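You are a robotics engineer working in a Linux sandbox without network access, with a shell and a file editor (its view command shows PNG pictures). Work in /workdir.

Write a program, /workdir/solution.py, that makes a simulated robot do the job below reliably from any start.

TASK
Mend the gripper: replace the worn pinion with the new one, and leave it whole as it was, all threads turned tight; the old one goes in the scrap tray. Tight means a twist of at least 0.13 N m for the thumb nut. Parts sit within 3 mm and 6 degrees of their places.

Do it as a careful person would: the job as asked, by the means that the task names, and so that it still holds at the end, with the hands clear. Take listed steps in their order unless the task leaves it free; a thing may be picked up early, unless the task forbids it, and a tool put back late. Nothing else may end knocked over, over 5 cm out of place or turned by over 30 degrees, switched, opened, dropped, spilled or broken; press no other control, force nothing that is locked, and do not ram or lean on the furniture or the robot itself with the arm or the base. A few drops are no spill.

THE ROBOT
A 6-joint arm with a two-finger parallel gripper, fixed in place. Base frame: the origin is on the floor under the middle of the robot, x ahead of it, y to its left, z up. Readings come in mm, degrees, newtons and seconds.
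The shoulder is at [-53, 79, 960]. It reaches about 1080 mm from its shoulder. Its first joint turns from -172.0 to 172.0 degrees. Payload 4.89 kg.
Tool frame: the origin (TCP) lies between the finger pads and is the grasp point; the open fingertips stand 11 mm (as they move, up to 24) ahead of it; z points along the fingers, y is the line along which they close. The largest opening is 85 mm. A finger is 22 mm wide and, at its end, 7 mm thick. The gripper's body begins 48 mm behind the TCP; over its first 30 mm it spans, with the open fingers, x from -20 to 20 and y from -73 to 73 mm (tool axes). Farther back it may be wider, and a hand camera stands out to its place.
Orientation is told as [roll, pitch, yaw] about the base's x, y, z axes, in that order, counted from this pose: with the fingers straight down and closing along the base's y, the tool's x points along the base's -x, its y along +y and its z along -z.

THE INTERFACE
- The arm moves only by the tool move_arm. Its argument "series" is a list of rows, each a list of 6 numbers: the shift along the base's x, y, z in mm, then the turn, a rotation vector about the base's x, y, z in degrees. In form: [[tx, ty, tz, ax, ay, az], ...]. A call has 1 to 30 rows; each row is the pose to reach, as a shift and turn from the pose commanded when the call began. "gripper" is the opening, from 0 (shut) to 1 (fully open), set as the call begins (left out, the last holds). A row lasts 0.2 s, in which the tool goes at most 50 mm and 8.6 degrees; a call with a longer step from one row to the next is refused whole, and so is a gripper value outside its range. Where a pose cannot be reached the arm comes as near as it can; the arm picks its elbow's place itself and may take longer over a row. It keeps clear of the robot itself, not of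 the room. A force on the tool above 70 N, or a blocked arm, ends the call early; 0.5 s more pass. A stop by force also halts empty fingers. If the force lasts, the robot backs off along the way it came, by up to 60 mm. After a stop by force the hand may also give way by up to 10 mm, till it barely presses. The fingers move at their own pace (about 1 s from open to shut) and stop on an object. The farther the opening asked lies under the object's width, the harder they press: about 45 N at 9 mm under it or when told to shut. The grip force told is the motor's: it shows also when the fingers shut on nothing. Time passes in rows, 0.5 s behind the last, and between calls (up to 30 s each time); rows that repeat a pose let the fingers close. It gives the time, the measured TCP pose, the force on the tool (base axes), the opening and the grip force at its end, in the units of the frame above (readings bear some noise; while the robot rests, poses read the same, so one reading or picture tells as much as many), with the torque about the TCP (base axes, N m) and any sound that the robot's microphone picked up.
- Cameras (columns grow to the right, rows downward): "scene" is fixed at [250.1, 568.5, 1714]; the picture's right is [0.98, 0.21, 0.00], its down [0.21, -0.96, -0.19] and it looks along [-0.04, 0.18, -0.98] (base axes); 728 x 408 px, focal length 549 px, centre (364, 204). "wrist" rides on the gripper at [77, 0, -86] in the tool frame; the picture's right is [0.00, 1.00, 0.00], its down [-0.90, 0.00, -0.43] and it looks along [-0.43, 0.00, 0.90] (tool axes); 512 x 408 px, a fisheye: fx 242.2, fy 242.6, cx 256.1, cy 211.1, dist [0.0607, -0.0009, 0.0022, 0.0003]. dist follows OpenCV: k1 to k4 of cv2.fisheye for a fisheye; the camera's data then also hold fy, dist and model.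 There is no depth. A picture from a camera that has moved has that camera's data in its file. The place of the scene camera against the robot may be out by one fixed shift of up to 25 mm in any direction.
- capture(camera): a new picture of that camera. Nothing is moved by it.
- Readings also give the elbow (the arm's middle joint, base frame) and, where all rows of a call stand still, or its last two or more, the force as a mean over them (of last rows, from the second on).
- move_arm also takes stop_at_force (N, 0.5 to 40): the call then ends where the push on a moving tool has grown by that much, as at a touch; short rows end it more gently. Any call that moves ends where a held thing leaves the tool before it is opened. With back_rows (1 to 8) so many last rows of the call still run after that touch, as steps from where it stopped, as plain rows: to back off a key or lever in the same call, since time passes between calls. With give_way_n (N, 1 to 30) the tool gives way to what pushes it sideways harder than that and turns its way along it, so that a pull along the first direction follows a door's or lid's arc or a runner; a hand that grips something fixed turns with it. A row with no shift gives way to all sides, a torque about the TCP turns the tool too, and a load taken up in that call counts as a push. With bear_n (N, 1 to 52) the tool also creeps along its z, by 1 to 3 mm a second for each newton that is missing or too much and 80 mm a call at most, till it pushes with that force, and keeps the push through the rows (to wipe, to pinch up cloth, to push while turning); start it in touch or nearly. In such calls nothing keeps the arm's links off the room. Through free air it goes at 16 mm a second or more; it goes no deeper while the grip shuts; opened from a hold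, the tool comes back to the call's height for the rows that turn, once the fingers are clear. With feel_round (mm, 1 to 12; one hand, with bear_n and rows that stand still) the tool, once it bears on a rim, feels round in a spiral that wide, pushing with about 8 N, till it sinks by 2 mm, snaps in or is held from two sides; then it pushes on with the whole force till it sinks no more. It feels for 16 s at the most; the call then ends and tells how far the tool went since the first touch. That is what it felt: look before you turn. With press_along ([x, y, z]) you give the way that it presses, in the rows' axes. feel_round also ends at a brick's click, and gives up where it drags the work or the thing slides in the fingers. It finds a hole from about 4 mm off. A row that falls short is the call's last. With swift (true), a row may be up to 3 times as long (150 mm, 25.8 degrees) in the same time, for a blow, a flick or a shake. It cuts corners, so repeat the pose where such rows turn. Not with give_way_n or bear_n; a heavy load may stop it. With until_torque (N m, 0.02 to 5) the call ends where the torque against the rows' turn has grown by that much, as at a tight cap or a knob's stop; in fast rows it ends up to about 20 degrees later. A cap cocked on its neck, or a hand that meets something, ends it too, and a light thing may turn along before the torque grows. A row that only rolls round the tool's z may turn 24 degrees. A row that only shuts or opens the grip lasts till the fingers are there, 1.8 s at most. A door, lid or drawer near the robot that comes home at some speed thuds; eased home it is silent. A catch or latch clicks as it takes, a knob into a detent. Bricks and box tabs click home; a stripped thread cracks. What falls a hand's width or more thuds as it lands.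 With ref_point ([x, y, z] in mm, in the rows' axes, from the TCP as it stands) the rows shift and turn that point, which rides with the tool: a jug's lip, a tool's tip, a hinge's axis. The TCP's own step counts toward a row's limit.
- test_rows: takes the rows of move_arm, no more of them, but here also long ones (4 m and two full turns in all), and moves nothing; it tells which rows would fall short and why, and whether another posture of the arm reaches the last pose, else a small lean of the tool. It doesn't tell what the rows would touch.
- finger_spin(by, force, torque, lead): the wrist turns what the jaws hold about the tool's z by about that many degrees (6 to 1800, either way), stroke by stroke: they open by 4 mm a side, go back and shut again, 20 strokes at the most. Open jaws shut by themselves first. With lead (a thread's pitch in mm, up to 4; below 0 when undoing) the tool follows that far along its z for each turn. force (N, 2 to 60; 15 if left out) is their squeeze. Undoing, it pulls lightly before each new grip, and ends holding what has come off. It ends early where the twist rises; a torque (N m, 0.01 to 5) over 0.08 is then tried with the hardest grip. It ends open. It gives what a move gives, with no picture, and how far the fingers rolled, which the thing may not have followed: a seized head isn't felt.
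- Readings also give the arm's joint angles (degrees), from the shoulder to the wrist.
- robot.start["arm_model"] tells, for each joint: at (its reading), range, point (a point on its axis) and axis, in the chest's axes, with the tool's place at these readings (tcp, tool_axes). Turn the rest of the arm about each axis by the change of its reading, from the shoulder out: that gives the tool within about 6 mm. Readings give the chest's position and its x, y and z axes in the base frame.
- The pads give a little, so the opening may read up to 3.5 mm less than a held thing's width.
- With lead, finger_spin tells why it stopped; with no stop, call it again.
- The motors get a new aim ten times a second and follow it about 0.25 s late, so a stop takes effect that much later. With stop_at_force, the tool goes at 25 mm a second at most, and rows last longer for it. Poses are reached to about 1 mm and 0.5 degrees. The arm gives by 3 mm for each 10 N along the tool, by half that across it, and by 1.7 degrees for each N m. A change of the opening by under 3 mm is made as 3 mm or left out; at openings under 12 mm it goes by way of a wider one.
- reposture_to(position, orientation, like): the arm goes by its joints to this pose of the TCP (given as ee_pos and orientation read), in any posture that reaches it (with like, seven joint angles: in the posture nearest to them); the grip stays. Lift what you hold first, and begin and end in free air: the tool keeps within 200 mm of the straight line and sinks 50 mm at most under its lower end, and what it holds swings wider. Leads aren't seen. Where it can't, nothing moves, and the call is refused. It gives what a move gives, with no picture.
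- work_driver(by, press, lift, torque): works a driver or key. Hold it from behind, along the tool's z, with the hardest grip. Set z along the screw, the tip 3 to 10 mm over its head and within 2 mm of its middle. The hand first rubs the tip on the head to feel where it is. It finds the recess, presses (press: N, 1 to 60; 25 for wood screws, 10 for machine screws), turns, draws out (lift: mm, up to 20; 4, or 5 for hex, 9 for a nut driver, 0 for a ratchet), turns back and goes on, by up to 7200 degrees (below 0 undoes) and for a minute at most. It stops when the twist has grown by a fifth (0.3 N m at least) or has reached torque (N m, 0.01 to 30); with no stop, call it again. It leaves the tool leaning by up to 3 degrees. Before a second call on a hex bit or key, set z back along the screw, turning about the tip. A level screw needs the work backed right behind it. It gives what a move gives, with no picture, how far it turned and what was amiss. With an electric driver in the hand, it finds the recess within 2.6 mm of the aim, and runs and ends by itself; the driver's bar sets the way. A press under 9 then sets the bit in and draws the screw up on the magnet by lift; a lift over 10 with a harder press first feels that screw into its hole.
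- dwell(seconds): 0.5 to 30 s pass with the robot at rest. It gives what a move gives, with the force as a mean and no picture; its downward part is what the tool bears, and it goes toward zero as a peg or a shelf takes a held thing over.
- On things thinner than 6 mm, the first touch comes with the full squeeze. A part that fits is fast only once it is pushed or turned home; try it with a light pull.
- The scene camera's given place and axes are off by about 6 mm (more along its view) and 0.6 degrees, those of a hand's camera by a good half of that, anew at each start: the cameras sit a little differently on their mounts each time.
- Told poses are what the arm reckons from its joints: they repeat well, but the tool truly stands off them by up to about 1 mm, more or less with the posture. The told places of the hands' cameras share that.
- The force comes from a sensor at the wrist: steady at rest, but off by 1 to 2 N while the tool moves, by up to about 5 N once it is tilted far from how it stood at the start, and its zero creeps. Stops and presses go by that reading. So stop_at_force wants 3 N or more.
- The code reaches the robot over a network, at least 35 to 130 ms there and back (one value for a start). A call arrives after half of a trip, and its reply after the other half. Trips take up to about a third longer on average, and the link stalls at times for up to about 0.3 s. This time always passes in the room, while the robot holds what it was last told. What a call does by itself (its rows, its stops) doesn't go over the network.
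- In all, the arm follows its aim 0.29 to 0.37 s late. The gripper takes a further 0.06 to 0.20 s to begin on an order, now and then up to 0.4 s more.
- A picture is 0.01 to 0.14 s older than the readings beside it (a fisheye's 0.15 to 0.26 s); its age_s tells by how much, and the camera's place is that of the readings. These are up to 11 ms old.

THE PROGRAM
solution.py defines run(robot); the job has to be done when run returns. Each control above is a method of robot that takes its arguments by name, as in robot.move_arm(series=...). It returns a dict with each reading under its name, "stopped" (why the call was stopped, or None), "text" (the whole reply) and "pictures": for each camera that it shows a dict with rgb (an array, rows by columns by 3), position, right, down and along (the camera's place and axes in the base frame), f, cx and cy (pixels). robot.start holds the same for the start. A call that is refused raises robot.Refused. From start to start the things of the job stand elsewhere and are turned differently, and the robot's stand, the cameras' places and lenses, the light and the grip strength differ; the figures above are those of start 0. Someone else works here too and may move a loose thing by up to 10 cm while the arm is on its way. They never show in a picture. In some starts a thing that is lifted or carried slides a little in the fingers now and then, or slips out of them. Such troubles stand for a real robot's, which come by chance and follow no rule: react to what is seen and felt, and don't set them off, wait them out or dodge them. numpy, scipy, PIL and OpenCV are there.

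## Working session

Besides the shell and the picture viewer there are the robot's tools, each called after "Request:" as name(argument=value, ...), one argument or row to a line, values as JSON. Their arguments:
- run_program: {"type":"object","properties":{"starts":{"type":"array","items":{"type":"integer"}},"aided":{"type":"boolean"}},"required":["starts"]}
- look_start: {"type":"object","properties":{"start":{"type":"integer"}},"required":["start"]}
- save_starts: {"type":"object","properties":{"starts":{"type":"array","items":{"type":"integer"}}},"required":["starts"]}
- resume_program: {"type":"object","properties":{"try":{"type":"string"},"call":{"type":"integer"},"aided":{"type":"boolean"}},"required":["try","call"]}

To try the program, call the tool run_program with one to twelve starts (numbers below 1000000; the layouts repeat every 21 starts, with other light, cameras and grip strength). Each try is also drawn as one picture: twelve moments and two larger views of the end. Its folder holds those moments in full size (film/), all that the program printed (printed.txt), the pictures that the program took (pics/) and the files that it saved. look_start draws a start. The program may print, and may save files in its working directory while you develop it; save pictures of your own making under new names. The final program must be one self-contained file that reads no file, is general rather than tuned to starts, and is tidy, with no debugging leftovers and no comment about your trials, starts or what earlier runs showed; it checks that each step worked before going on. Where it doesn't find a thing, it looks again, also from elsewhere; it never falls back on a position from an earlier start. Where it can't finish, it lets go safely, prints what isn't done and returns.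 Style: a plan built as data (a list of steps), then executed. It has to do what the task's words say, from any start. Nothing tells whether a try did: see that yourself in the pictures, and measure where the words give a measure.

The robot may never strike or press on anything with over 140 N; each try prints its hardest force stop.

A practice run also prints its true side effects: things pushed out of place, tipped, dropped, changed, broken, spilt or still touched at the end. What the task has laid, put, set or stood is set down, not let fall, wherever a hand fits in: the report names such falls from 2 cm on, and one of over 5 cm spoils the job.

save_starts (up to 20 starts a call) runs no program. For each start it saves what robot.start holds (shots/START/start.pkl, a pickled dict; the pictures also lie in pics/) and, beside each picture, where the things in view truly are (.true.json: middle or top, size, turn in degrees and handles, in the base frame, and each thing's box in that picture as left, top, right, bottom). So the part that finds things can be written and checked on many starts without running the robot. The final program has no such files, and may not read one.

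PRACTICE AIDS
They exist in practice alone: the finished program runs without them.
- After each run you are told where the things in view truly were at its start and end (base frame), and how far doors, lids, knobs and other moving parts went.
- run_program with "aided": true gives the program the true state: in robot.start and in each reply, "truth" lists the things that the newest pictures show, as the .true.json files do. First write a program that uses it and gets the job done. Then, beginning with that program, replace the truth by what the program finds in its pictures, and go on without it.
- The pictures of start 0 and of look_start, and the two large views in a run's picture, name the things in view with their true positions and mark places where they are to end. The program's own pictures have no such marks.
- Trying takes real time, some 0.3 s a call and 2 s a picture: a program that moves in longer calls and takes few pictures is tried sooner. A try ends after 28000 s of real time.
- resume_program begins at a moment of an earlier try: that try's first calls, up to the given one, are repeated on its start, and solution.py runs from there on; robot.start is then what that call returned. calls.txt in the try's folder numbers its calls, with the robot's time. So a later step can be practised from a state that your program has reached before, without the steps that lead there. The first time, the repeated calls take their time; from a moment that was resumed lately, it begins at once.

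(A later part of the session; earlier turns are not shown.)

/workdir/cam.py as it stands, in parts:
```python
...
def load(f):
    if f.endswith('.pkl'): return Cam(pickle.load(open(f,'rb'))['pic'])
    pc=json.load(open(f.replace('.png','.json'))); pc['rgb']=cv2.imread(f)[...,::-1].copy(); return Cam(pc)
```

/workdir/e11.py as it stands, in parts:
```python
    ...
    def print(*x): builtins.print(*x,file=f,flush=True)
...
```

View /workdir/tmp/v.png

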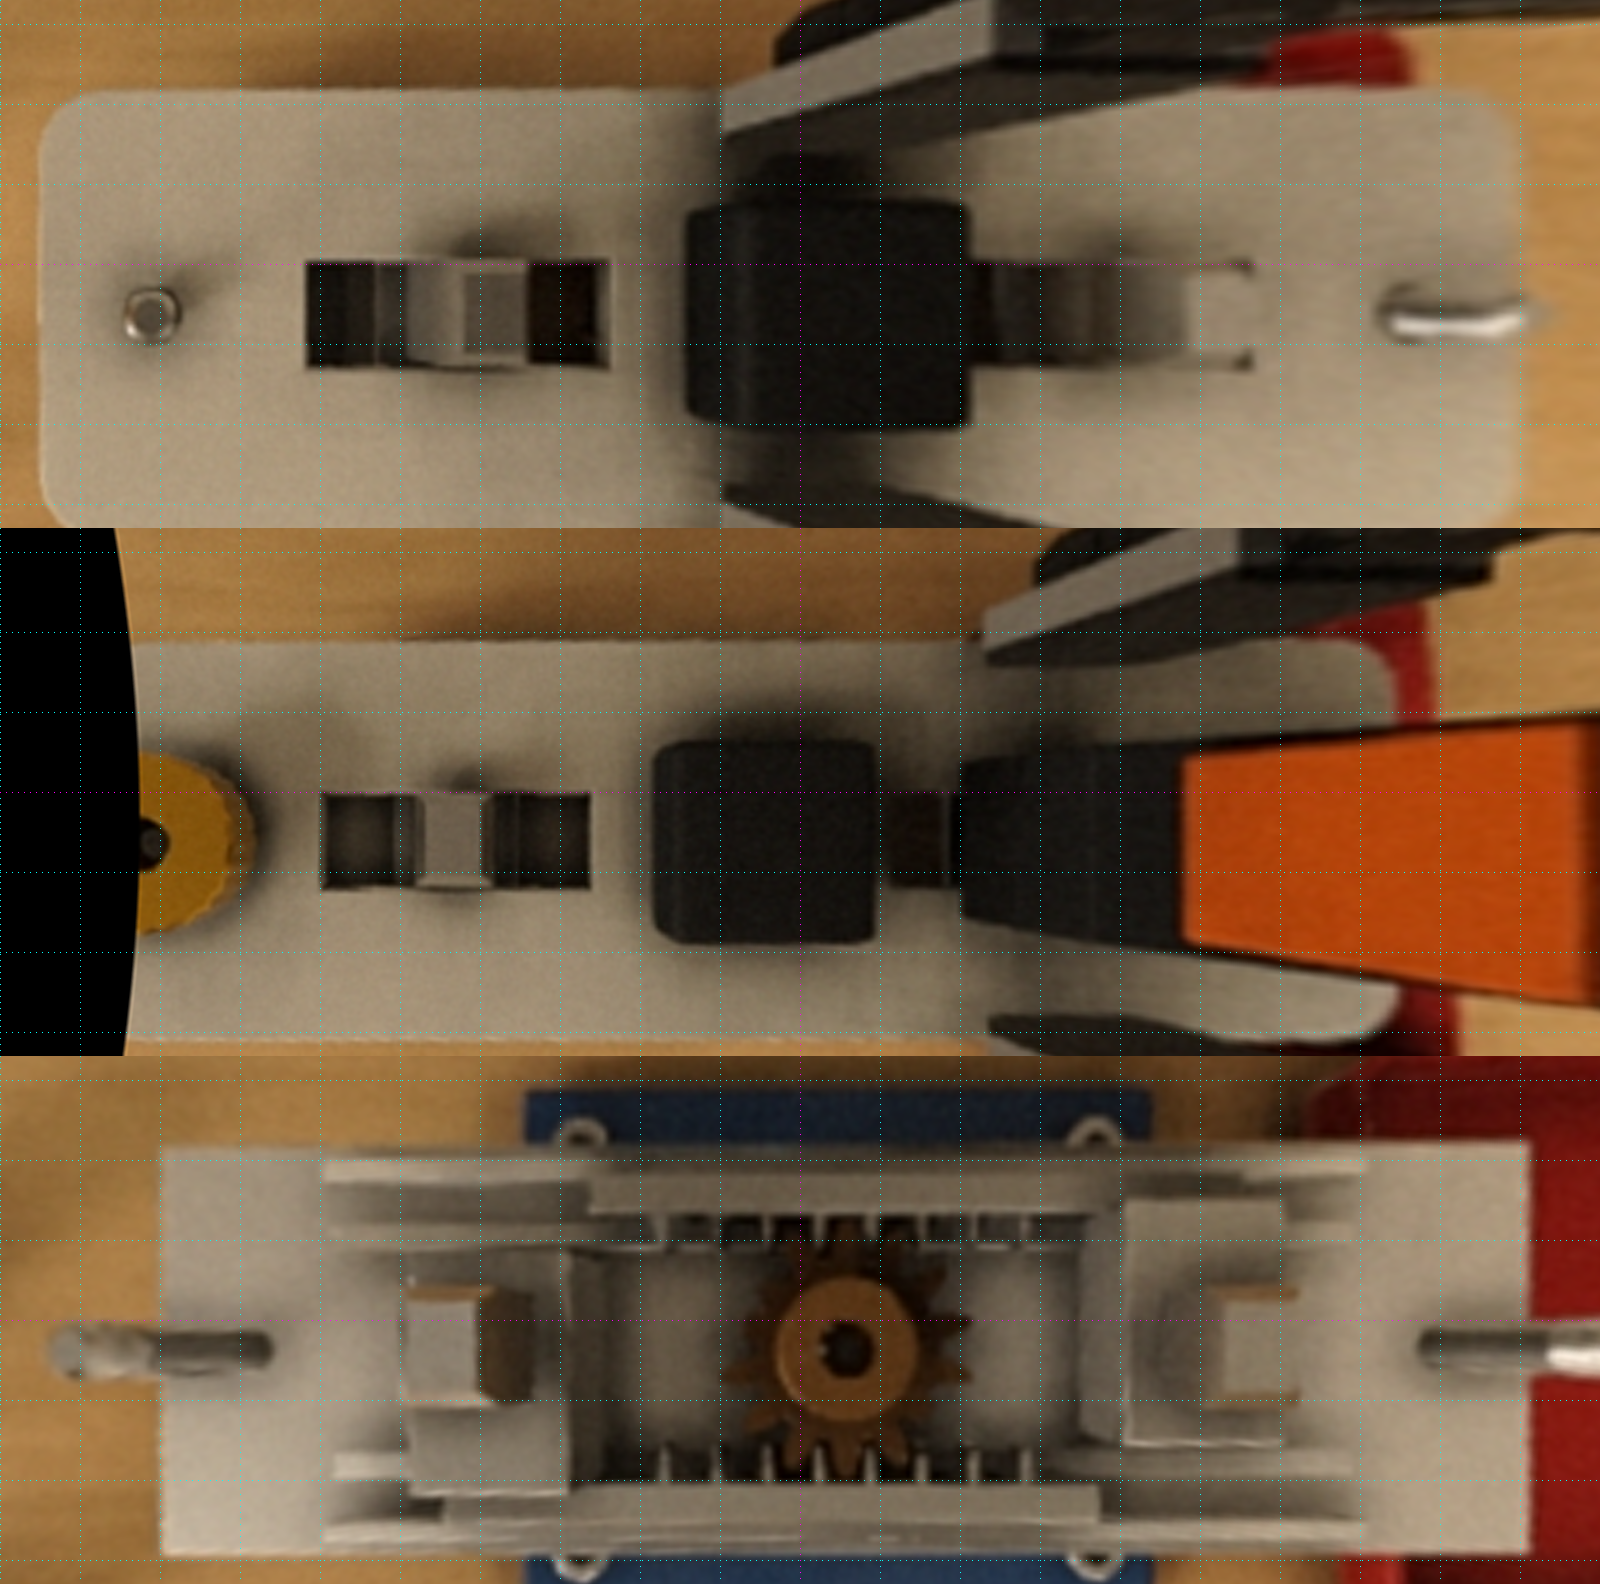

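```bash
mkdir -p /workdir/src && cd /workdir && cat > src/a_geom.py <<'E'
"""Mend the gripper on the bench: strip it, swap the worn pinion for the new one, rebuild it.

Lengths are in mm, angles in degrees and forces in N. A pose is a 4 x 4 matrix.
"""
import cv2
import numpy as np
from scipy import ndimage
from scipy.spatial.transform import Rotation


# ---------------------------------------------------------------- poses

def rot(vector):
    return Rotation.from_rotvec(vector, degrees=True).as_matrix()


def rotvec(matrix):
    return Rotation.from_matrix(matrix[:3, :3]).as_rotvec(degrees=True)


def frame(x=0.0, y=0.0, z=0.0, rx=0.0, ry=0.0, rz=0.0):
    """A turn by rz about z, then a tilt by the rotation vector (rx, ry), then a shift."""
    pose = np.eye(4)
    pose[:3, :3] = rot([rx, ry, 0.0]) @ rot([0.0, 0.0, rz])
    pose[:3, 3] = x, y, z
    return pose


def unframe(pose):
    """The six numbers from which frame() makes this pose."""
    axis = np.cross([0.0, 0.0, 1.0], pose[:3, 2])
    sine = np.linalg.norm(axis)
    axis = axis / sine if sine > 1e-9 else np.array([1.0, 0.0, 0.0])
    tilt = axis * np.degrees(np.arctan2(sine, pose[2, 2]))
    flat = rot(-tilt) @ pose[:3, :3]
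    return np.array([*pose[:3, 3], *tilt[:2], np.degrees(np.arctan2(flat[1, 0], flat[0, 0]))])


def inv(pose):
    return np.linalg.inv(pose)


def carry(pose, points):
    return np.asarray(points, float) @ pose[:3, :3].T + pose[:3, 3]


def wrap(angle, period=360.0):
    return (angle + period / 2) % period - period / 2


def tilt_of(pose):
    return np.degrees(np.arccos(np.clip(pose[2, 2], -1.0, 1.0)))


def apart(a, b):
    """Horizontal distance between two poses."""
    return np.linalg.norm(a[:2, 3] - b[:2, 3])


# ---------------------------------------------------------------- shapes

def disc(radius, count=20):
    angles = np.arange(count) * 2 * np.pi / count
    return radius / np.cos(np.pi / count) ** 0.5 * np.c_[np.cos(angles), np.sin(angles)]


def slab(length, width, radius=0.0):
    """A rectangle, with rounded corners if a radius is given."""
    steps = np.linspace(0, np.pi / 2, 4) if radius else np.zeros(1)
    signs = ((1, 1), (-1, 1), (-1, -1), (1, -1))
    return np.array([(sx * (length / 2 - radius) + radius * np.cos(a + k * np.pi / 2),
                      sy * (width / 2 - radius) + radius * np.sin(a + k * np.pi / 2))
                     for k, (sx, sy) in enumerate(signs) for a in steps])


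class Prism:
    """A convex outline (anticlockwise) raised from low to high; with no height, a flat mark."""

    def __init__(self, outline, low, high, colour, place=np.eye(4), weight=1.0):
        outline = np.asarray(outline, float)
        self.spec = outline, low, high, colour, place, weight
        self.colour, self.flat = colour, low == high
        runs = np.roll(outline, -1, 0) - outline
        lengths = np.linalg.norm(runs, axis=1)
        runs = np.c_[runs / lengths[:, None], np.zeros(len(runs))]
        up = np.array([0.0, 0.0, 1.0])
        sides = np.cross(runs, up)
        edges = []
        for corner, run, length, side, before in zip(outline, runs, lengths, sides,
                                                     np.roll(sides, 1, 0)):
            for along in self.spread(length):
                spot = np.r_[corner, 0.0] + along * run
                edges.append((spot + high * up, run, up, up if self.flat else side))
                if not self.flat:
                    edges.append((spot + low * up, run, -up, side))
            if not self.flat:
                edges += [(np.r_[corner, low + h], up, before, side) for h in self.spread(high - low)]
        self.edges = np.array(edges) @ place[:3, :3].T
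        self.edges[:, 0] += place[:3, 3]
        self.weights = np.full(len(edges), weight)
        self.corners = carry(place, [(*c, z) for z in (low, high) for c in outline])
        self.normals = np.vstack([up, -up, sides]) @ place[:3, :3].T
        self.offsets = (self.corners @ self.normals.T).max(0)

    @staticmethod
    def spread(length):
        count = max(1, round(length / 2.0))
        return (np.arange(count) + 0.5) * length / count

    def moved(self, pose):
        outline, low, high, colour, place, weight = self.spec
        return Prism(outline, low, high, colour, pose @ place, weight)

    def span(self, points, ways, margin=0.0):
        """Where the lines points + t * ways enter and leave the prism, grown by a margin."""
        gaps = self.offsets + margin - points @ self.normals.T
        rates = ways @ self.normals.T
        rates = np.where(np.abs(rates) < 1e-9, 1e-9, rates)
        steps = gaps / rates
        return (np.where(rates < 0, steps, -np.inf).max(-1),
                np.where(rates > 0, steps, np.inf).min(-1))

    def hides(self, points, eye, margin):
        enter, leave = self.span(points, eye - points, margin)
        return np.maximum(enter, 0.0) < np.minimum(leave, 1.0)


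class Shape:
    """Prisms, listed from the bottom up."""

    def __init__(self, *prisms):
        self.prisms = prisms
        self.solids = [p for p in prisms if not p.flat]
        self.corners = np.vstack([p.corners for p in self.solids])
        self.weights = np.concatenate([p.weights for p in prisms])
        self.edges = np.vstack([p.edges for p in prisms])[self.weights > 0]
        self.weights = self.weights[self.weights > 0]

    def at(self, *where, **named):
        pose = frame(*where, **named)
        return [p.moved(pose) for p in self.prisms]

    def hides(self, points, eye, margin):
        return np.any([p.hides(points, eye, margin) for p in self.solids], axis=0)

    def outline(self, eye):
        """Indices of the edge samples that show as edges from this eye."""
        points = self.edges[:, 0]
        sight = eye - points
        sight /= np.linalg.norm(sight, axis=1, keepdims=True)
        first, second = np.einsum("ij,ikj->ki", sight, self.edges[:, 2:])
        bend = np.einsum("ij,ij->i", self.edges[:, 2], self.edges[:, 3])
        crease = (np.minimum(first, second) > 0.2) & ((bend < 0.6) | (bend > 0.9999))
        shown = np.flatnonzero((first * second < 0) | crease)
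        return shown[~self.hides(points[shown] + 0.5 * sight[shown], eye, -0.02)]
E
cat > src/b_models.py <<'E'


# ---------------------------------------------------------------- the parts
# Each has its origin in the middle of its underside. The stand's origin is the gearbox floor.

STAND_HEIGHT = 75.0
COVER_TOP = 28.0
STUD_X = 78.0
POST_X = 39.0
TOOTH_PITCH = 360 / 14
SIDEWAYS = frame(rx=90)


def hole(radius, z, x=0.0, weight=1.0):
    return Prism(disc(radius, 12), z, z, "dark", frame(x), weight)


def pinion_shape(colour):
    tooth = [(11, -2.0), (14, -1.45), (15.8, -0.6), (15.8, 0.6), (14, 1.45), (11, 2.0)]
    teeth = [Prism(tooth, 0, 8, colour, frame(rz=k * TOOTH_PITCH), 0.4) for k in range(14)]
    return Shape(Prism(disc(11.5, 14), 0, 8, colour, weight=0), *teeth,
                 Prism(disc(8), 8, 23, colour), hole(3, 23, weight=2))


NUT = Shape(Prism(disc(11), 0, 15, "brass"), hole(3, 15))
NEW_PINION = pinion_shape("grey")
WORN_PINION = pinion_shape("brown")
FINGER = Shape(
    Prism([(-11, 0), (11, 0), (11, 66), (3, 66), (-11, 20)], -11, 11, "dark", SIDEWAYS),
    Prism(slab(26, 20), 11, 11, "orange", frame(z=50, ry=90)))
COVER = Shape(
    Prism(slab(184, 56, 8), 0, COVER_TOP, "grey"),
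    *[Prism(slab(38, 13.5), COVER_TOP, COVER_TOP, "dark", frame(x)) for x in (-40, 40)],
    *[hole(3.5, COVER_TOP, x) for x in (-STUD_X, STUD_X)],
    Prism(slab(26, 26, 4), COVER_TOP, 41, "dark"))
STAND = Shape(
    Prism(slab(120, 100), -STAND_HEIGHT, -69, "blue", weight=0),
    Prism(disc(32, 12), -69, -40, "dark", weight=0),
    Prism(slab(184, 56), -40, 0, "dark", weight=0))
WHOLE = Shape(*STAND.prisms, *COVER.prisms,
              *NUT.at(-STUD_X, 0, COVER_TOP), *NUT.at(STUD_X, 0, COVER_TOP),
              *FINGER.at(-POST_X, 0, COVER_TOP), *FINGER.at(POST_X, 0, COVER_TOP, rz=180))
E
cat > src/c_view.py <<'E'


# ---------------------------------------------------------------- pictures

class View:
    """A picture with its lens and the pose of its camera."""

    def __init__(self, picture, tool=None):
        self.rgb = np.asarray(picture["rgb"], np.float32)
        self.size = np.array(self.rgb.shape[1::-1])
        self.focal = np.array([picture["f"], picture.get("fy", picture["f"])])
        self.centre = np.array([picture["cx"], picture["cy"]])
        self.bend = picture["dist"] if picture.get("model") == "fisheye" else None
        u, _, vt = np.linalg.svd(np.array([picture[k] for k in ("right", "down", "along")]).T)
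        self.camera = frame(*picture["position"])
        self.camera[:3, :3] = u @ vt
        self.tool = tool

    def stretch(self, angle):
        return np.polyval([*self.bend[::-1], 1.0], angle ** 2)

    def pixels(self, points, camera=None):
        local = carry(inv(self.camera if camera is None else camera), points)
        flat, depth = local[..., :2], local[..., 2:]
        if self.bend is None:
            return self.centre + self.focal * flat / np.maximum(depth, 1.0)
        radius = np.linalg.norm(flat, axis=-1, keepdims=True) + 1e-9
        angle = np.minimum(np.arctan2(radius, depth), 1.6)
        return self.centre + self.focal * flat / radius * angle * self.stretch(angle)

    def rays(self, pixels):
        flat = (np.asarray(pixels, float) - self.centre) / self.focal
        radius = np.linalg.norm(flat, axis=-1, keepdims=True) + 1e-9
        angle = np.arctan(radius)
        if self.bend is not None:
            for _ in range(8):
                angle = radius / self.stretch(angle)
        local = np.concatenate([flat / radius * np.sin(angle), np.cos(angle)], -1)
        return local @ self.camera[:3, :3].T

    def on_level(self, pixels, z):
        rays, eye = self.rays(pixels), self.camera[:3, 3]
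        return eye + rays * (z - eye[2]) / np.minimum(rays[..., 2:], -1e-3)

    def inside(self, pixels, margin=0.0):
        within = np.all((pixels >= margin) & (pixels <= self.size - 1 - margin), axis=-1)
        if self.bend is not None:
            within &= np.linalg.norm(pixels - self.centre, axis=-1) < 1.1 * self.focal[0] - margin
        return within

    def find_edges(self, shape, pose, camera, blockers, reach):
        """Pairs each visible edge sample with the nearest strong edge of the picture."""
        eye = camera[:3, 3]
        shown = shape.outline(carry(inv(pose), eye))
        points = carry(pose, shape.edges[shown, 0])
        pixels = self.pixels(points, camera)
        runs = self.pixels(points + 0.1 * shape.edges[shown, 1] @ pose[:3, :3].T, camera) - pixels
        scale = np.linalg.norm(runs, axis=1) + 1e-9
        keep = self.inside(pixels, reach + 2)
        for other, place in blockers:
            keep &= ~other.hides(carry(inv(place), points), carry(inv(place), eye), 1.0)
        if not keep.any():
            return np.zeros((0, 3)), np.zeros((0, 2)), np.zeros((0, 2)), np.zeros(0)
        shown, pixels, scale = shown[keep], pixels[keep], scale[keep]
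        runs = runs[keep] / scale[:, None]
        normals = runs[:, ::-1] * [1, -1]
        offsets = np.arange(-reach - 1, reach + 1.01, 0.5)
        line = pixels[:, None] + offsets[:, None] * normals[:, None]
        profile = sum(cv2.remap(self.rgb, (line + k * runs[:, None]).astype(np.float32), None,
                                cv2.INTER_CUBIC) for k in (-0.7, 0.0, 0.7)) / 3
        slope = np.linalg.norm(profile[:, 2:] - profile[:, :-2], axis=2)
        left, mid, right = slope[:, :-2], slope[:, 1:-1], slope[:, 2:]
        offsets = offsets[2:-2]
        merit = np.sqrt(mid) * (mid >= left) * (mid > right) * np.exp(-(offsets / reach) ** 2)
        best = np.arange(len(merit)), merit.argmax(1)
        left, mid, right = left[best], mid[best], right[best]
        shift = offsets[best[1]] + 0.25 * (right - left) / np.maximum(2 * mid - left - right, 1e-3)
        weights = (shape.weights[shown] * (merit[best] > 0) * mid ** 2 / (mid ** 2 + 15 ** 2)
                   * np.minimum(scale * 10, 1.0))
        shift = np.where(weights > 0, shift, 0.0)
        return shape.edges[shown, 0], pixels + shift[:, None] * normals, normals, weights


def fit_edges(arrange, spreads, reaches=(5, 3, 2, 2)):
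    """Finds the numbers for which the models' edges fall on the pictures' edges.

    arrange(numbers) lists (view, camera, shape, pose, blockers); spreads tells how far each number
    is expected from zero. Returns the numbers and the share of the edges that agree.
    """
    spreads = np.asarray(spreads, float)
    free = np.flatnonzero(spreads)
    numbers = np.zeros(len(spreads))

    def misses(values, pairs):
        return np.concatenate([
            np.einsum("ij,ij->i", view.pixels(carry(pose, points), camera) - found, normals)
            for (view, camera, _, pose, _), (points, found, normals, _)
            in zip(arrange(values), pairs)])

    for reach in reaches:
        pairs = [view.find_edges(shape, pose, camera, blockers, reach)
                 for view, camera, shape, pose, blockers in arrange(numbers)]
        weights = np.concatenate([pair[3] for pair in pairs])
        miss = misses(numbers, pairs)
        slopes = np.array([(misses(numbers + 0.01 * np.eye(len(numbers))[k], pairs) - miss) / 0.01
                           for k in free]).T
        step = np.zeros(len(free))
        for _ in range(6):
            trust = weights / (1 + ((miss + slopes @ step) / (0.25 * reach)) ** 2)
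            prior = spreads[free] ** -2.0
            step = -np.linalg.solve(slopes.T * trust @ slopes + np.diag(prior),
                                    slopes.T * trust @ miss + prior * numbers[free])
        numbers[free] += step
    agree = (np.abs(miss + slopes @ step) < 0.8) & (weights > 0.05)
    return numbers, agree.sum() / max(len(agree), 20)
E
cat > dev.py <<'E'
import sys,os,pickle,json,glob,time
for _f in sorted(glob.glob('/workdir/src/*.py')):
    if os.path.basename(_f)[0] in os.environ.get('PARTS','abcdefghijk'): exec(compile(open(_f).read(),_f,'exec'))
np.set_printoptions(precision=2,suppress=True,linewidth=200)
DOWN=np.diag([-1.,1.,-1.,1.])
def toolpose(pos,ori):
    T=frame(*pos); T[:3,:3]=Rotation.from_euler('xyz',ori,degrees=True).as_matrix(); return T@DOWN
def loadv(f):
    d=pickle.load(open(f,'rb')); v=View(d['pic'],toolpose(d['pos'],d['ori'])); v.truth=d.get('truth'); v.w=d['w']; v.mount=inv(v.tool)@v.camera; return v
def thing(v,name): return [t for t in v.truth if t['name']==name]
def overlay(v,items,scale=4,box=None,g=.7,pad=25):
    im=(255*(v.rgb/255)**g).astype(np.uint8)[...,::-1]; im=cv2.resize(im,None,fx=scale,fy=scale,interpolation=cv2.INTER_CUBIC); al=[]
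    for shape,pose in items:
        s=shape.outline(carry(inv(pose),v.camera[:3,3])); px=v.pixels(carry(pose,shape.edges[s,0])); al.append(px)
        for p in px: cv2.circle(im,tuple(np.round((p+.5)*scale-.5).astype(int)),1,(0,255,0),-1)
    if box is not None:
        c=np.vstack(al); c=(c.min(0)+c.max(0))/2
        im=cv2.getRectSubPix(im,(box[0]*scale,box[1]*scale),tuple(float(x) for x in np.round(c*scale)))
    return im
def montage(ims,cols,f='tmp/v.png'):
    ims=list(ims)
    while len(ims)%cols: ims.append(ims[0]*0)
    cv2.imwrite(f,np.vstack([np.hstack(ims[j:j+cols]) for j in range(0,len(ims),cols)]))
E
cat > tmp/t1.py <<'E'
exec(open('dev.py').read())
for d in sorted(glob.glob('runs/014_*'))+sorted(glob.glob('runs/013_*')):
    vs=[loadv(f) for f in sorted(glob.glob(d+'/00[1-7]*.pkl'))]
    c=thing(vs[3],'gear cover')[0]; S=frame(*c['centre'][:2],815,rz=c['yaw'])
    use=[vs[0]]+vs[3:]
    def arr(x): return [(v,v.tool@frame(*x[:3])@inv(v.tool)@v.camera@frame(0,0,0,*x[3:6]),WHOLE,S@frame(*x[6:]),[]) for v in use]
    t=time.time(); x,q=fit_edges(arr,[3,3,0,.5,.5,.5,5,5,5,.1,.1,2],(8,6,4,3,2,2))
    print(d[5:],x,round(q,2),round(time.time()-t,1))
    if d.endswith('start5'):
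        for v,a in zip(use,arr(x)): v.camera=a[1]
        montage([overlay(v,[(WHOLE,S@frame(*x[6:]))],3,(260,260)) for v in use[1:]],2)
E
python3 tmp/t1.py
```

```text
014_start10 [ 1.96 -0.3   0.   -0.41 -0.   -0.59 -0.76  0.72 -1.74 -0.03 -0.    0.33] 0.65 0.4
014_start11 [ 4.49  0.49  0.   -0.13  0.18  0.09  0.73 -0.69 -2.71 -0.08  0.03  0.07] 0.77 0.5
014_start13 [ 2.   -1.56  0.   -0.1  -0.17 -0.12  1.03  0.96  1.13  0.04  0.04  0.16] 0.74 0.6
014_start14 [ 2.34 -1.13  0.   -0.83  0.4  -0.22 -0.98 -0.8  -0.29 -0.1   0.03  0.1 ] 0.77 0.5
014_start15 [-0.78 -0.17  0.   -0.54  0.29 -0.34  0.28  0.06 -2.93 -0.06  0.04  0.12] 0.74 0.6
014_start16 [ 1.26  2.49  0.   -0.28  0.03 -0.46 -0.48  0.32 -3.26 -0.03  0.02  0.22] 0.68 0.5
014_start17 [-1.05  0.71  0.   -0.25  0.03 -0.48 -0.04  0.89 -0.19  0.06  0.03  0.2 ] 0.74 0.3
014_start4 [ 2.13  2.12  0.   -0.21 -0.05 -0.43 -0.28  0.82 -0.94  0.02  0.04  0.19] 0.72 0.4
014_start5 [ 0.78 -0.91  0.    0.07 -0.12 -0.37  0.89 -0.45  0.46 -0.   -0.1   0.22] 0.73 0.4
014_start6 [ 0.33 -0.41  0.   -0.07 -0.2  -0.28  0.95  0.26  0.77  0.01  0.    0.32] 0.76 0.4
014_start7 [ 4.6  -0.52  0.   -0.6  -0.04 -0.19  0.52 -0.45 -3.15  0.02 -0.05  0.24] 0.75 0.5
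014_start9 [ 4.07  1.94  0.   -0.15  0.35  0.14 -0.43 -0.88 -2.25  0.02  0.08 -0.05] 0.72 0.6
013_start0 [-0.6   2.14  0.   -0.25  0.23 -0.01 -0.44 -0.93  0.95 -0.09 -0.02  0.23] 0.73 0.6
013_start1 [-1.02  1.81  0.   -0.1   0.16  0.14  0.06 -0.1   1.98  0.06  0.    0.22] 0.73 0.7
013_start12 [ 1.55  1.8   0.   -0.23  0.12 -0.72 -0.24  0.31 -0.98 -0.01 -0.12  0.4 ] 0.65 0.5
013_start2 [ 2.82  2.92  0.    0.02  0.35 -0.48  0.27  0.5  -8.09  0.07 -0.01  0.26] 0.72 0.6
013_start3 [ 2.27 -1.49  0.   -0.01  0.42 -0.05 -0.8  -0.89 -8.08 -0.02 -0.02  0.29] 0.75 0.5
013_start4 [ 2.08  2.33  0.   -0.21 -0.1  -0.55 -0.19  0.78 -0.85  0.04  0.02  0.29] 0.73 0.6
013_start5 [ 0.82 -1.13  0.    0.06 -0.08 -0.29  0.93 -0.49  0.48 -0.05 -0.09  0.16] 0.73 0.5
013_start8 [ 2.11 -0.15  0.   -0.07  0.16 -0.29 -0.59  0.76 -3.78  0.02 -0.    0.08] 0.74 0.6
```

View /workdir/tmp/v.png

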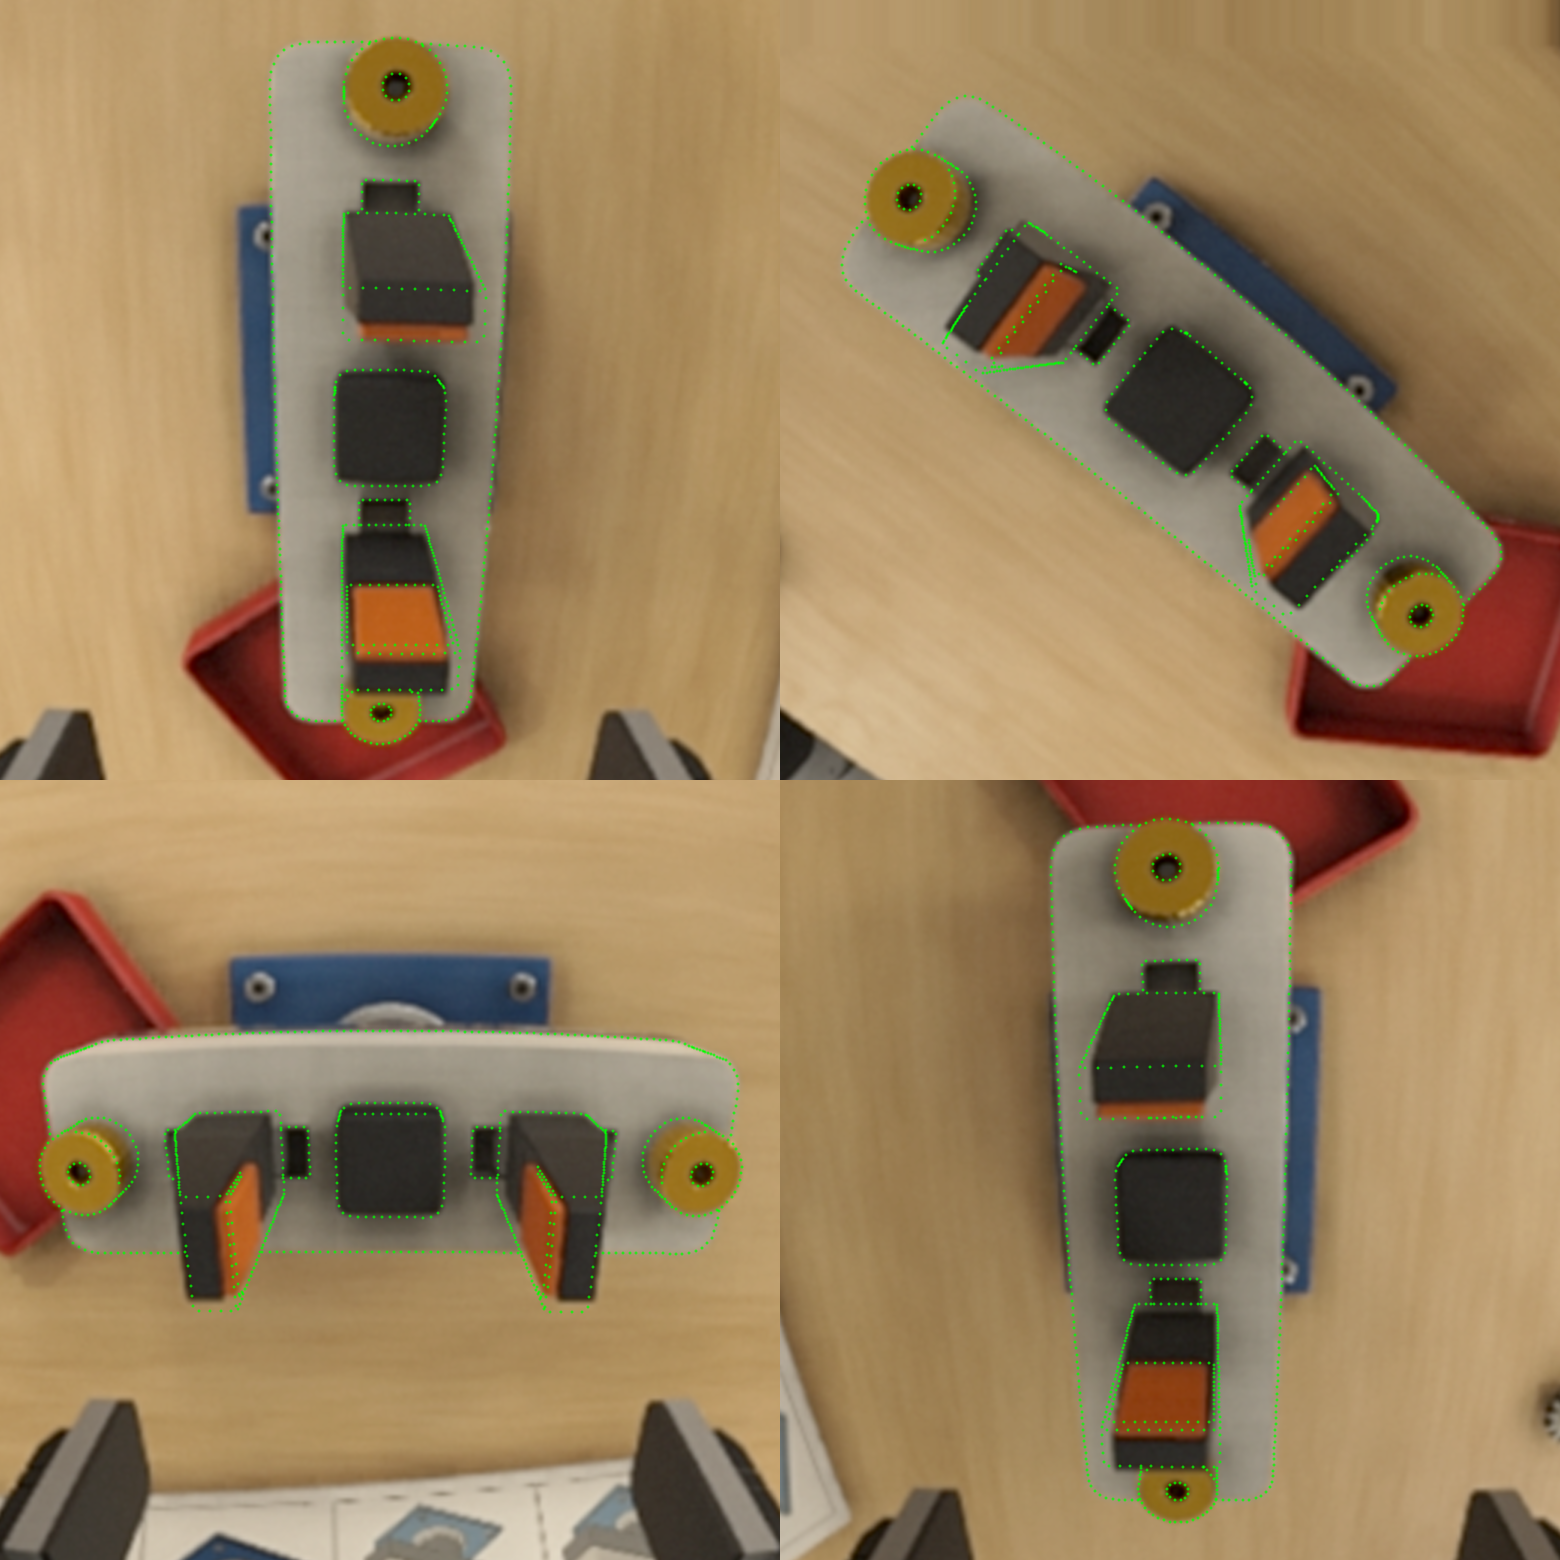

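```bash
cd /workdir && cat > tmp/t2.py <<'E'
exec(open('dev.py').read())
ims=[]
for f in ['runs/005_start0/n1.pkl','runs/009_start0/in90.pkl','runs/009_start0/ab90.pkl','runs/005_start0/f0a.pkl','runs/005_start0/f1b.pkl','runs/014_start5/002hi.pkl','runs/014_start5/006cal.pkl','runs/014_start5/005cal.pkl']:
    v=loadv(f)
    for t in thing(v,'gripper finger')[:2 if '009' in f else 1]:
        P=frame(*(np.array(t['centre'])-[0,0,33]),rz=t['yaw'])
        px=v.pixels(carry(P,[0,0,33])); 
        im=cv2.getRectSubPix((255*(v.rgb/255)**.5).astype(np.uint8)[...,::-1].copy(),(100,100),tuple(map(float,px)))
        ims.append(cv2.resize(im,None,fx=4,fy=4,interpolation=cv2.INTER_CUBIC))
montage(ims,5)
E
python3 tmp/t2.py
```

```text
(no output)
```

View /workdir/tmp/v.png

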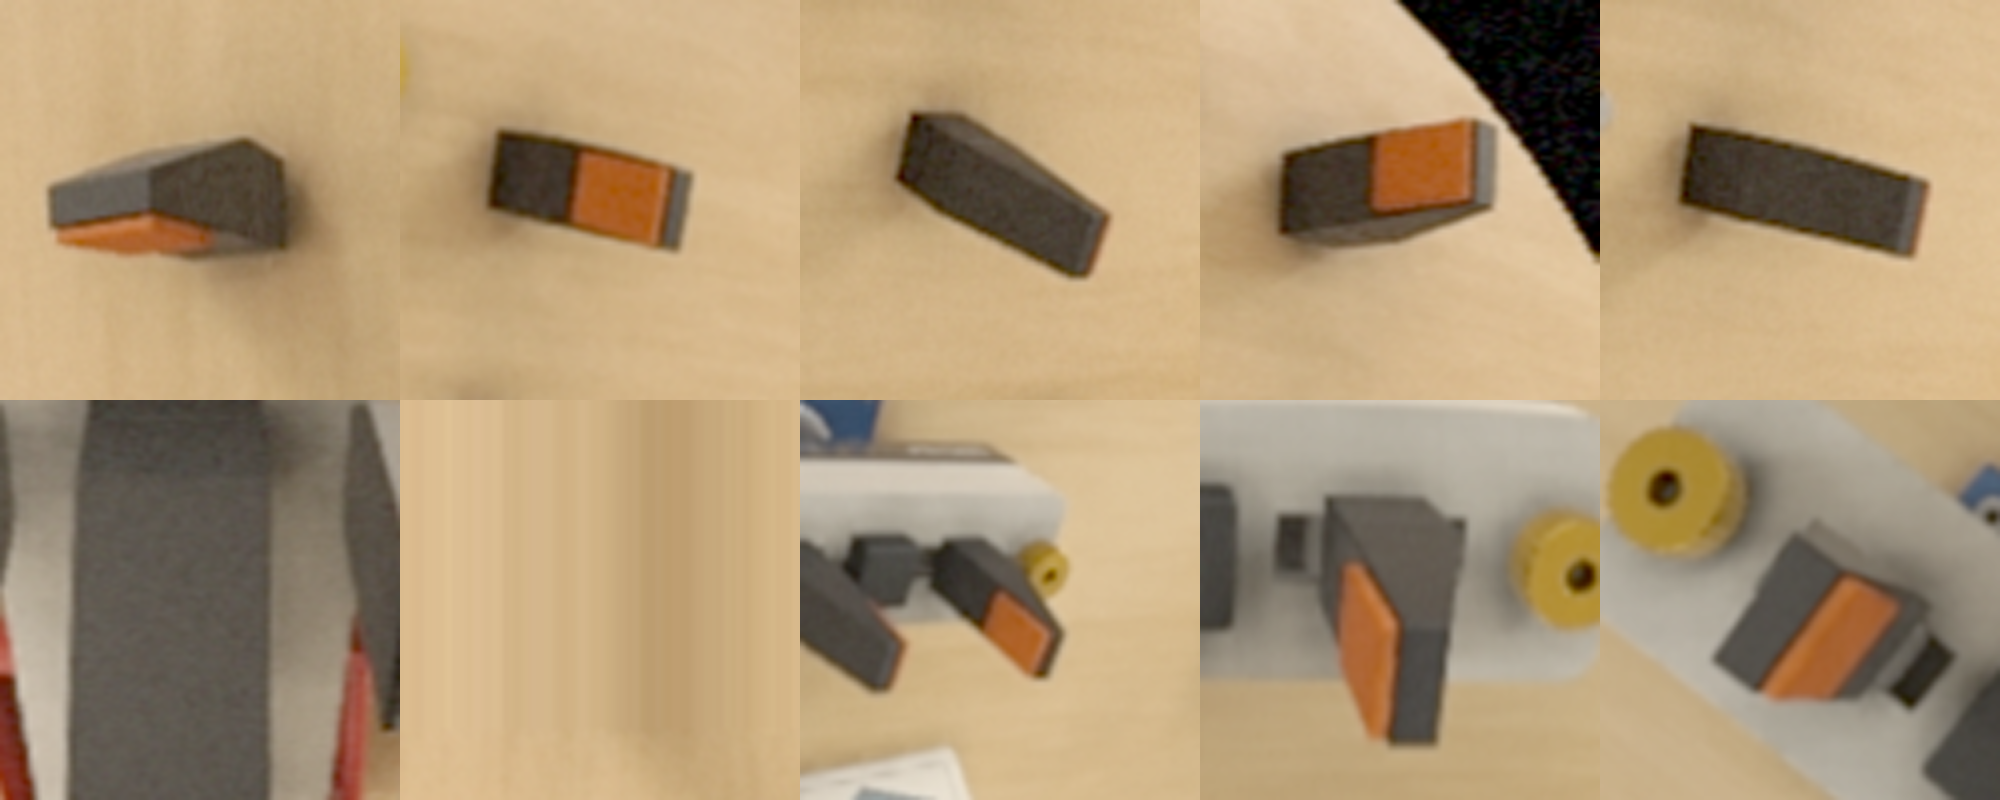

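```bash
cd /workdir && python3 - <<'E'
s=open('src/a_geom.py').read()
i=s.index('class Prism:')
s=s[:i]+'''def level(outline, z):
    return np.c_[outline, np.full(len(outline), z)]


def prism(outline, low, high):
    return np.vstack([level(outline, low), level(outline, high)])


class Solid:
    """The convex hull of some corners; weight tells how much its edges count in a fit."""

    def __init__(self, corners, colour="dark", weight=1.0):
        self.corners, self.colour, self.weight = np.asarray(corners, float), colour, weight
        hull = ConvexHull(self.corners)
        normals = hull.equations[:, :3]
        edges = []
        for face, (triangle, neighbours) in enumerate(zip(hull.simplices, hull.neighbors)):
            for k, other in enumerate(neighbours):
                start, end = self.corners[np.delete(triangle, k)]
                length = np.linalg.norm(end - start)
                if other > face and length > 0.5 and normals[face] @ normals[other] < 0.99999:
                    count = max(1, round(length / 2))
                    edges += [(start + (end - start) * (n + 0.5) / count, (end - start) / length,
                               normals[face], normals[other]) for n in range(count)]
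        self.edges = np.array(edges)
        planes = np.unique(hull.equations.round(5), axis=0)
        self.normals, self.offsets = planes[:, :3], -planes[:, 3]

    def span(self, points, ways, margin=0.0):
        """Where the lines points + t * ways enter and leave the solid, grown by a margin."""
        gaps = self.offsets + margin - points @ self.normals.T
        rates = ways @ self.normals.T
        rates = np.where(np.abs(rates) < 1e-9, 1e-9, rates)
        steps = gaps / rates
        return (np.where(rates < 0, steps, -np.inf).max(-1),
                np.where(rates > 0, steps, np.inf).min(-1))

    def hides(self, points, eye, margin):
        enter, leave = self.span(points, eye - points, margin)
        return np.maximum(enter, 0.0) < np.minimum(leave, 1.0)


class Shape:
    """Solids, listed from the bottom up."""

    def __init__(self, *solids):
        self.solids = solids
        self.corners = np.vstack([s.corners for s in solids])
        weights = np.concatenate([np.full(len(s.edges), s.weight) for s in solids])
        self.edges = np.vstack([s.edges for s in solids])[weights > 0]
        self.weights = weights[weights > 0]

    def at(self, pose, weight=1.0):
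        return [Solid(carry(pose, s.corners), s.colour, s.weight * weight) for s in self.solids]

    def hides(self, points, eye, margin):
        return np.any([s.hides(points, eye, margin) for s in self.solids], axis=0)

    def outline(self, eye):
        """Indices of the edge samples that show as edges from this eye."""
        points = self.edges[:, 0]
        sight = eye - points
        sight /= np.linalg.norm(sight, axis=1, keepdims=True)
        first, second = np.einsum("ij,ikj->ki", sight, self.edges[:, 2:])
        sharp = np.einsum("ij,ij->i", self.edges[:, 2], self.edges[:, 3]) < 0.6
        shown = np.flatnonzero((first * second < 0) | sharp & (np.minimum(first, second) > 0.2))
        return shown[~self.hides(points[shown] + 0.5 * sight[shown], eye, -0.01)]
'''
s=s.replace('from scipy.spatial.transform','from scipy.spatial import ConvexHull\nfrom scipy.spatial.transform')
s=s.replace('''def slab(length, width, radius=0.0):
    """A rectangle, with rounded corners if a radius is given."""''','''def slab(length, width, radius=0.0, x=0.0):
    """A rectangle about (x, 0), with rounded corners if a radius is given."""''').replace('[(sx * (length','[(x + sx * (length')
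open('src/a_geom.py','w').write(s)
E
cat > tmp/t3.py <<'E'
exec(open('dev.py').read()) if 0 else None
import os; os.environ['PARTS']='ac'
exec(open('dev.py').read())
from scipy.optimize import minimize
def hole(r,z,x=0,w=1): return Solid(prism(disc(r,12)+[x,0],z,z+.05),'dark',w)
D=dict(L=184,W=56,R=8,H=28,sl=38,sw=13.5,sx=40,K=26,KR=4,KH=41,nr=11,nh=15,hr=3,stud=78,post=39,
  fb=22,fw=22,fh=18,tx0=1,tx1=7.5,tw=20,th=66,px=10,pw=18,pz0=36,pz1=65,pxb=11)
def build(d):
    NUT=Shape(Solid(prism(disc(d['nr']),0,d['nh']),'brass'),hole(d['hr'],d['nh']))
    F=Shape(Solid(np.vstack([prism(slab(d['fb'],d['fw']),0,d['fh']),level(slab(d['tx1']-d['tx0'],d['tw'],x=(d['tx0']+d['tx1'])/2),d['th'])])),
      Solid(np.vstack([level(slab(3,d['pw'],x=d['pxb']-1.5),d['pz0']),level(slab(3,d['pw'],x=d['px']-1.5),d['pz1'])]),'orange'))
    C=Shape(Solid(prism(slab(d['L'],d['W'],d['R']),0,d['H']),'grey'),*[Solid(prism(slab(d['sl'],d['sw'],x=x),d['H'],d['H']+.05)) for x in(-d['sx'],d['sx'])],Solid(prism(slab(d['K'],d['K'],d['KR']),d['H'],d['KH'])))
    return Shape(*C.solids,*NUT.at(frame(-d['stud'],0,d['H'])),*NUT.at(frame(d['stud'],0,d['H'])),*F.at(frame(-d['post'],0,d['H'])),*F.at(frame(d['post'],0,d['H'],rz=180)))
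sets=[]
for d in ['runs/014_start5','runs/014_start11','runs/014_start14','runs/013_start0','runs/013_start2']:
    vs=[loadv(f) for f in sorted(glob.glob(d+'/00[1-7]*.pkl'))]
    c=thing(vs[3],'gear cover')[0]; sets.append((vs,frame(*c['centre'][:2],815,rz=c['yaw'])))
def align(W):
    out=[]
    for vs,S in sets:
        def arr(x): return [(v,v.tool@frame(*x[:3])@inv(v.tool)@v.camera@frame(0,0,0,*x[3:6]),W,S@frame(*x[6:]),[]) for v in vs]
        x,q=fit_edges(arr,[3,3,0,.5,.5,.5,5,5,5,.1,.1,2],(8,6,4,3,2,2)); out+=arr(x); print(x,round(q,3))
    return out
def cost(W,obs):
    t=0;n=0
    for v,cam,_,P,_ in obs:
        p,f,nm,w=v.find_edges(W,P,cam,[],3); e=np.einsum('ij,ij->i',v.pixels(carry(P,p),cam)-f,nm)
        t+=(w/(1+(e/.7)**2)).sum(); n+=len(w)
    return t/n
for rnd in range(3):
    obs=align(build(D)); obs=[o for k,o in enumerate(obs) if k%7 in(1,3,4,5,6)][:15]; best=cost(build(D),obs)
    for k in D:
        if k in('stud','H'): continue
        for st in ((1.5,.5) if rnd==0 else (.6,.2)):
            for sg in(1,-1):
                ok=False
                for _ in range(6):
                    c=cost(build({**D,k:D[k]+sg*st}),obs)
                    if c>best+1e-4: best=c; D[k]=round(D[k]+sg*st,2); ok=True
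                    else: break
                if ok: break
    print(best,D,flush=True)
W=build(D); obs=align(W)
for o in obs: o[0].camera=o[1]
montage([overlay(o[0],[(W,o[3])],4,(200,130)) for o in (obs[5],obs[4],obs[8],obs[12])],2)
E
time python3 tmp/t3.py
```

```text
[ 0.42 -1.09  0.    0.17 -0.13 -0.11  0.96 -0.41  0.14 -0.01 -0.1  -0.05] 0.735
[ 3.94  0.71  0.    0.01  0.12  0.11  0.75 -0.67 -3.09 -0.04 -0.03  0.01] 0.782
[ 1.76 -0.86  0.   -0.69  0.31 -0.14 -0.9  -0.78 -0.56 -0.07  0.06  0.  ] 0.771
[-1.13  2.22  0.   -0.12  0.16  0.19 -0.35 -0.89  0.59 -0.08  0.    0.02] 0.764
[ 2.29  2.77  0.    0.16  0.32 -0.16  0.43  0.51 -8.59 -0.05  0.1  -0.03] 0.767
0.48956668738259745 {'L': 184, 'W': 56, 'R': 7.5, 'H': 28, 'sl': 38, 'sw': 13.5, 'sx': 40, 'K': 25.5, 'KR': 2.0, 'KH': 40.5, 'nr': 11, 'nh': 15, 'hr': 3, 'stud': 78, 'post': 39.5, 'fb': 19.0, 'fw': 21.5, 'fh': 25.0, 'tx0': 2.0, 'tx1': 11.5, 'tw': 18.0, 'th': 66, 'px': 10, 'pw': 17.5, 'pz0': 37.5, 'pz1': 65, 'pxb': 9.5}
[ 0.5  -1.05  0.    0.14 -0.14 -0.11  0.95 -0.43  0.14 -0.1  -0.1  -0.05] 0.858
[ 4.34  0.6   0.   -0.09  0.14  0.12  0.74 -0.69 -2.87 -0.1   0.    0.02] 0.881
[ 2.01 -1.    0.   -0.76  0.34 -0.14 -0.94 -0.82 -0.36 -0.18  0.02  0.01] 0.869
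[-0.87  2.21  0.   -0.19  0.16  0.18 -0.37 -0.9   0.68 -0.12  0.01  0.01] 0.857
[ 2.27  2.73  0.    0.15  0.33 -0.17  0.39  0.52 -8.55 -0.04  0.02 -0.04] 0.877
0.500114670508133 {'L': 183.8, 'W': 56.2, 'R': 7.3, 'H': 28, 'sl': 38, 'sw': 13.7, 'sx': 40, 'K': 25.5, 'KR': 2.0, 'KH': 40.5, 'nr': 10.8, 'nh': 14.8, 'hr': 3.2, 'stud': 78, 'post': 39.5, 'fb': 19.0, 'fw': 21.7, 'fh': 25.0, 'tx0': 2.2, 'tx1': 11.5, 'tw': 18.0, 'th': 66.2, 'px': 10, 'pw': 17.5, 'pz0': 37.5, 'pz1': 65, 'pxb': 9.5}
[ 0.48 -1.06  0.    0.15 -0.13 -0.11  0.94 -0.42  0.26 -0.08 -0.1  -0.04] 0.86
[ 4.32  0.61  0.   -0.08  0.14  0.12  0.74 -0.67 -2.81 -0.09 -0.    0.01] 0.882
[ 1.99 -1.01  0.   -0.75  0.34 -0.14 -0.93 -0.8  -0.24 -0.17  0.02  0.01] 0.87
[-0.9   2.21  0.   -0.17  0.16  0.19 -0.38 -0.87  0.76 -0.1   0.01  0.01] 0.862
[ 2.27  2.74  0.    0.15  0.33 -0.18  0.41  0.54 -8.39 -0.04  0.02 -0.04] 0.881
0.5008624299442651 {'L': 183.8, 'W': 56.2, 'R': 7.3, 'H': 28, 'sl': 38, 'sw': 13.7, 'sx': 40, 'K': 25.5, 'KR': 2.0, 'KH': 40.5, 'nr': 10.8, 'nh': 14.8, 'hr': 3.2, 'stud': 78, 'post': 39.5, 'fb': 19.0, 'fw': 21.7, 'fh': 25.0, 'tx0': 2.2, 'tx1': 11.5, 'tw': 18.0, 'th': 66.2, 'px': 10, 'pw': 17.5, 'pz0': 37.5, 'pz1': 65, 'pxb': 9.5}
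[ 0.48 -1.06  0.    0.15 -0.13 -0.11  0.94 -0.42  0.26 -0.08 -0.1  -0.04] 0.86
[ 4.32  0.61  0.   -0.08  0.14  0.12  0.74 -0.67 -2.81 -0.09 -0.    0.01] 0.882
[ 1.99 -1.01  0.   -0.75  0.34 -0.14 -0.93 -0.8  -0.24 -0.17  0.02  0.01] 0.87
[-0.9   2.21  0.   -0.17  0.16  0.19 -0.38 -0.87  0.76 -0.1   0.01  0.01] 0.862
[ 2.27  2.74  0.    0.15  0.33 -0.18  0.41  0.54 -8.39 -0.04  0.02 -0.04] 0.881
real	0m53.099s
user	0m52.845s
sys	0m0.361s
```

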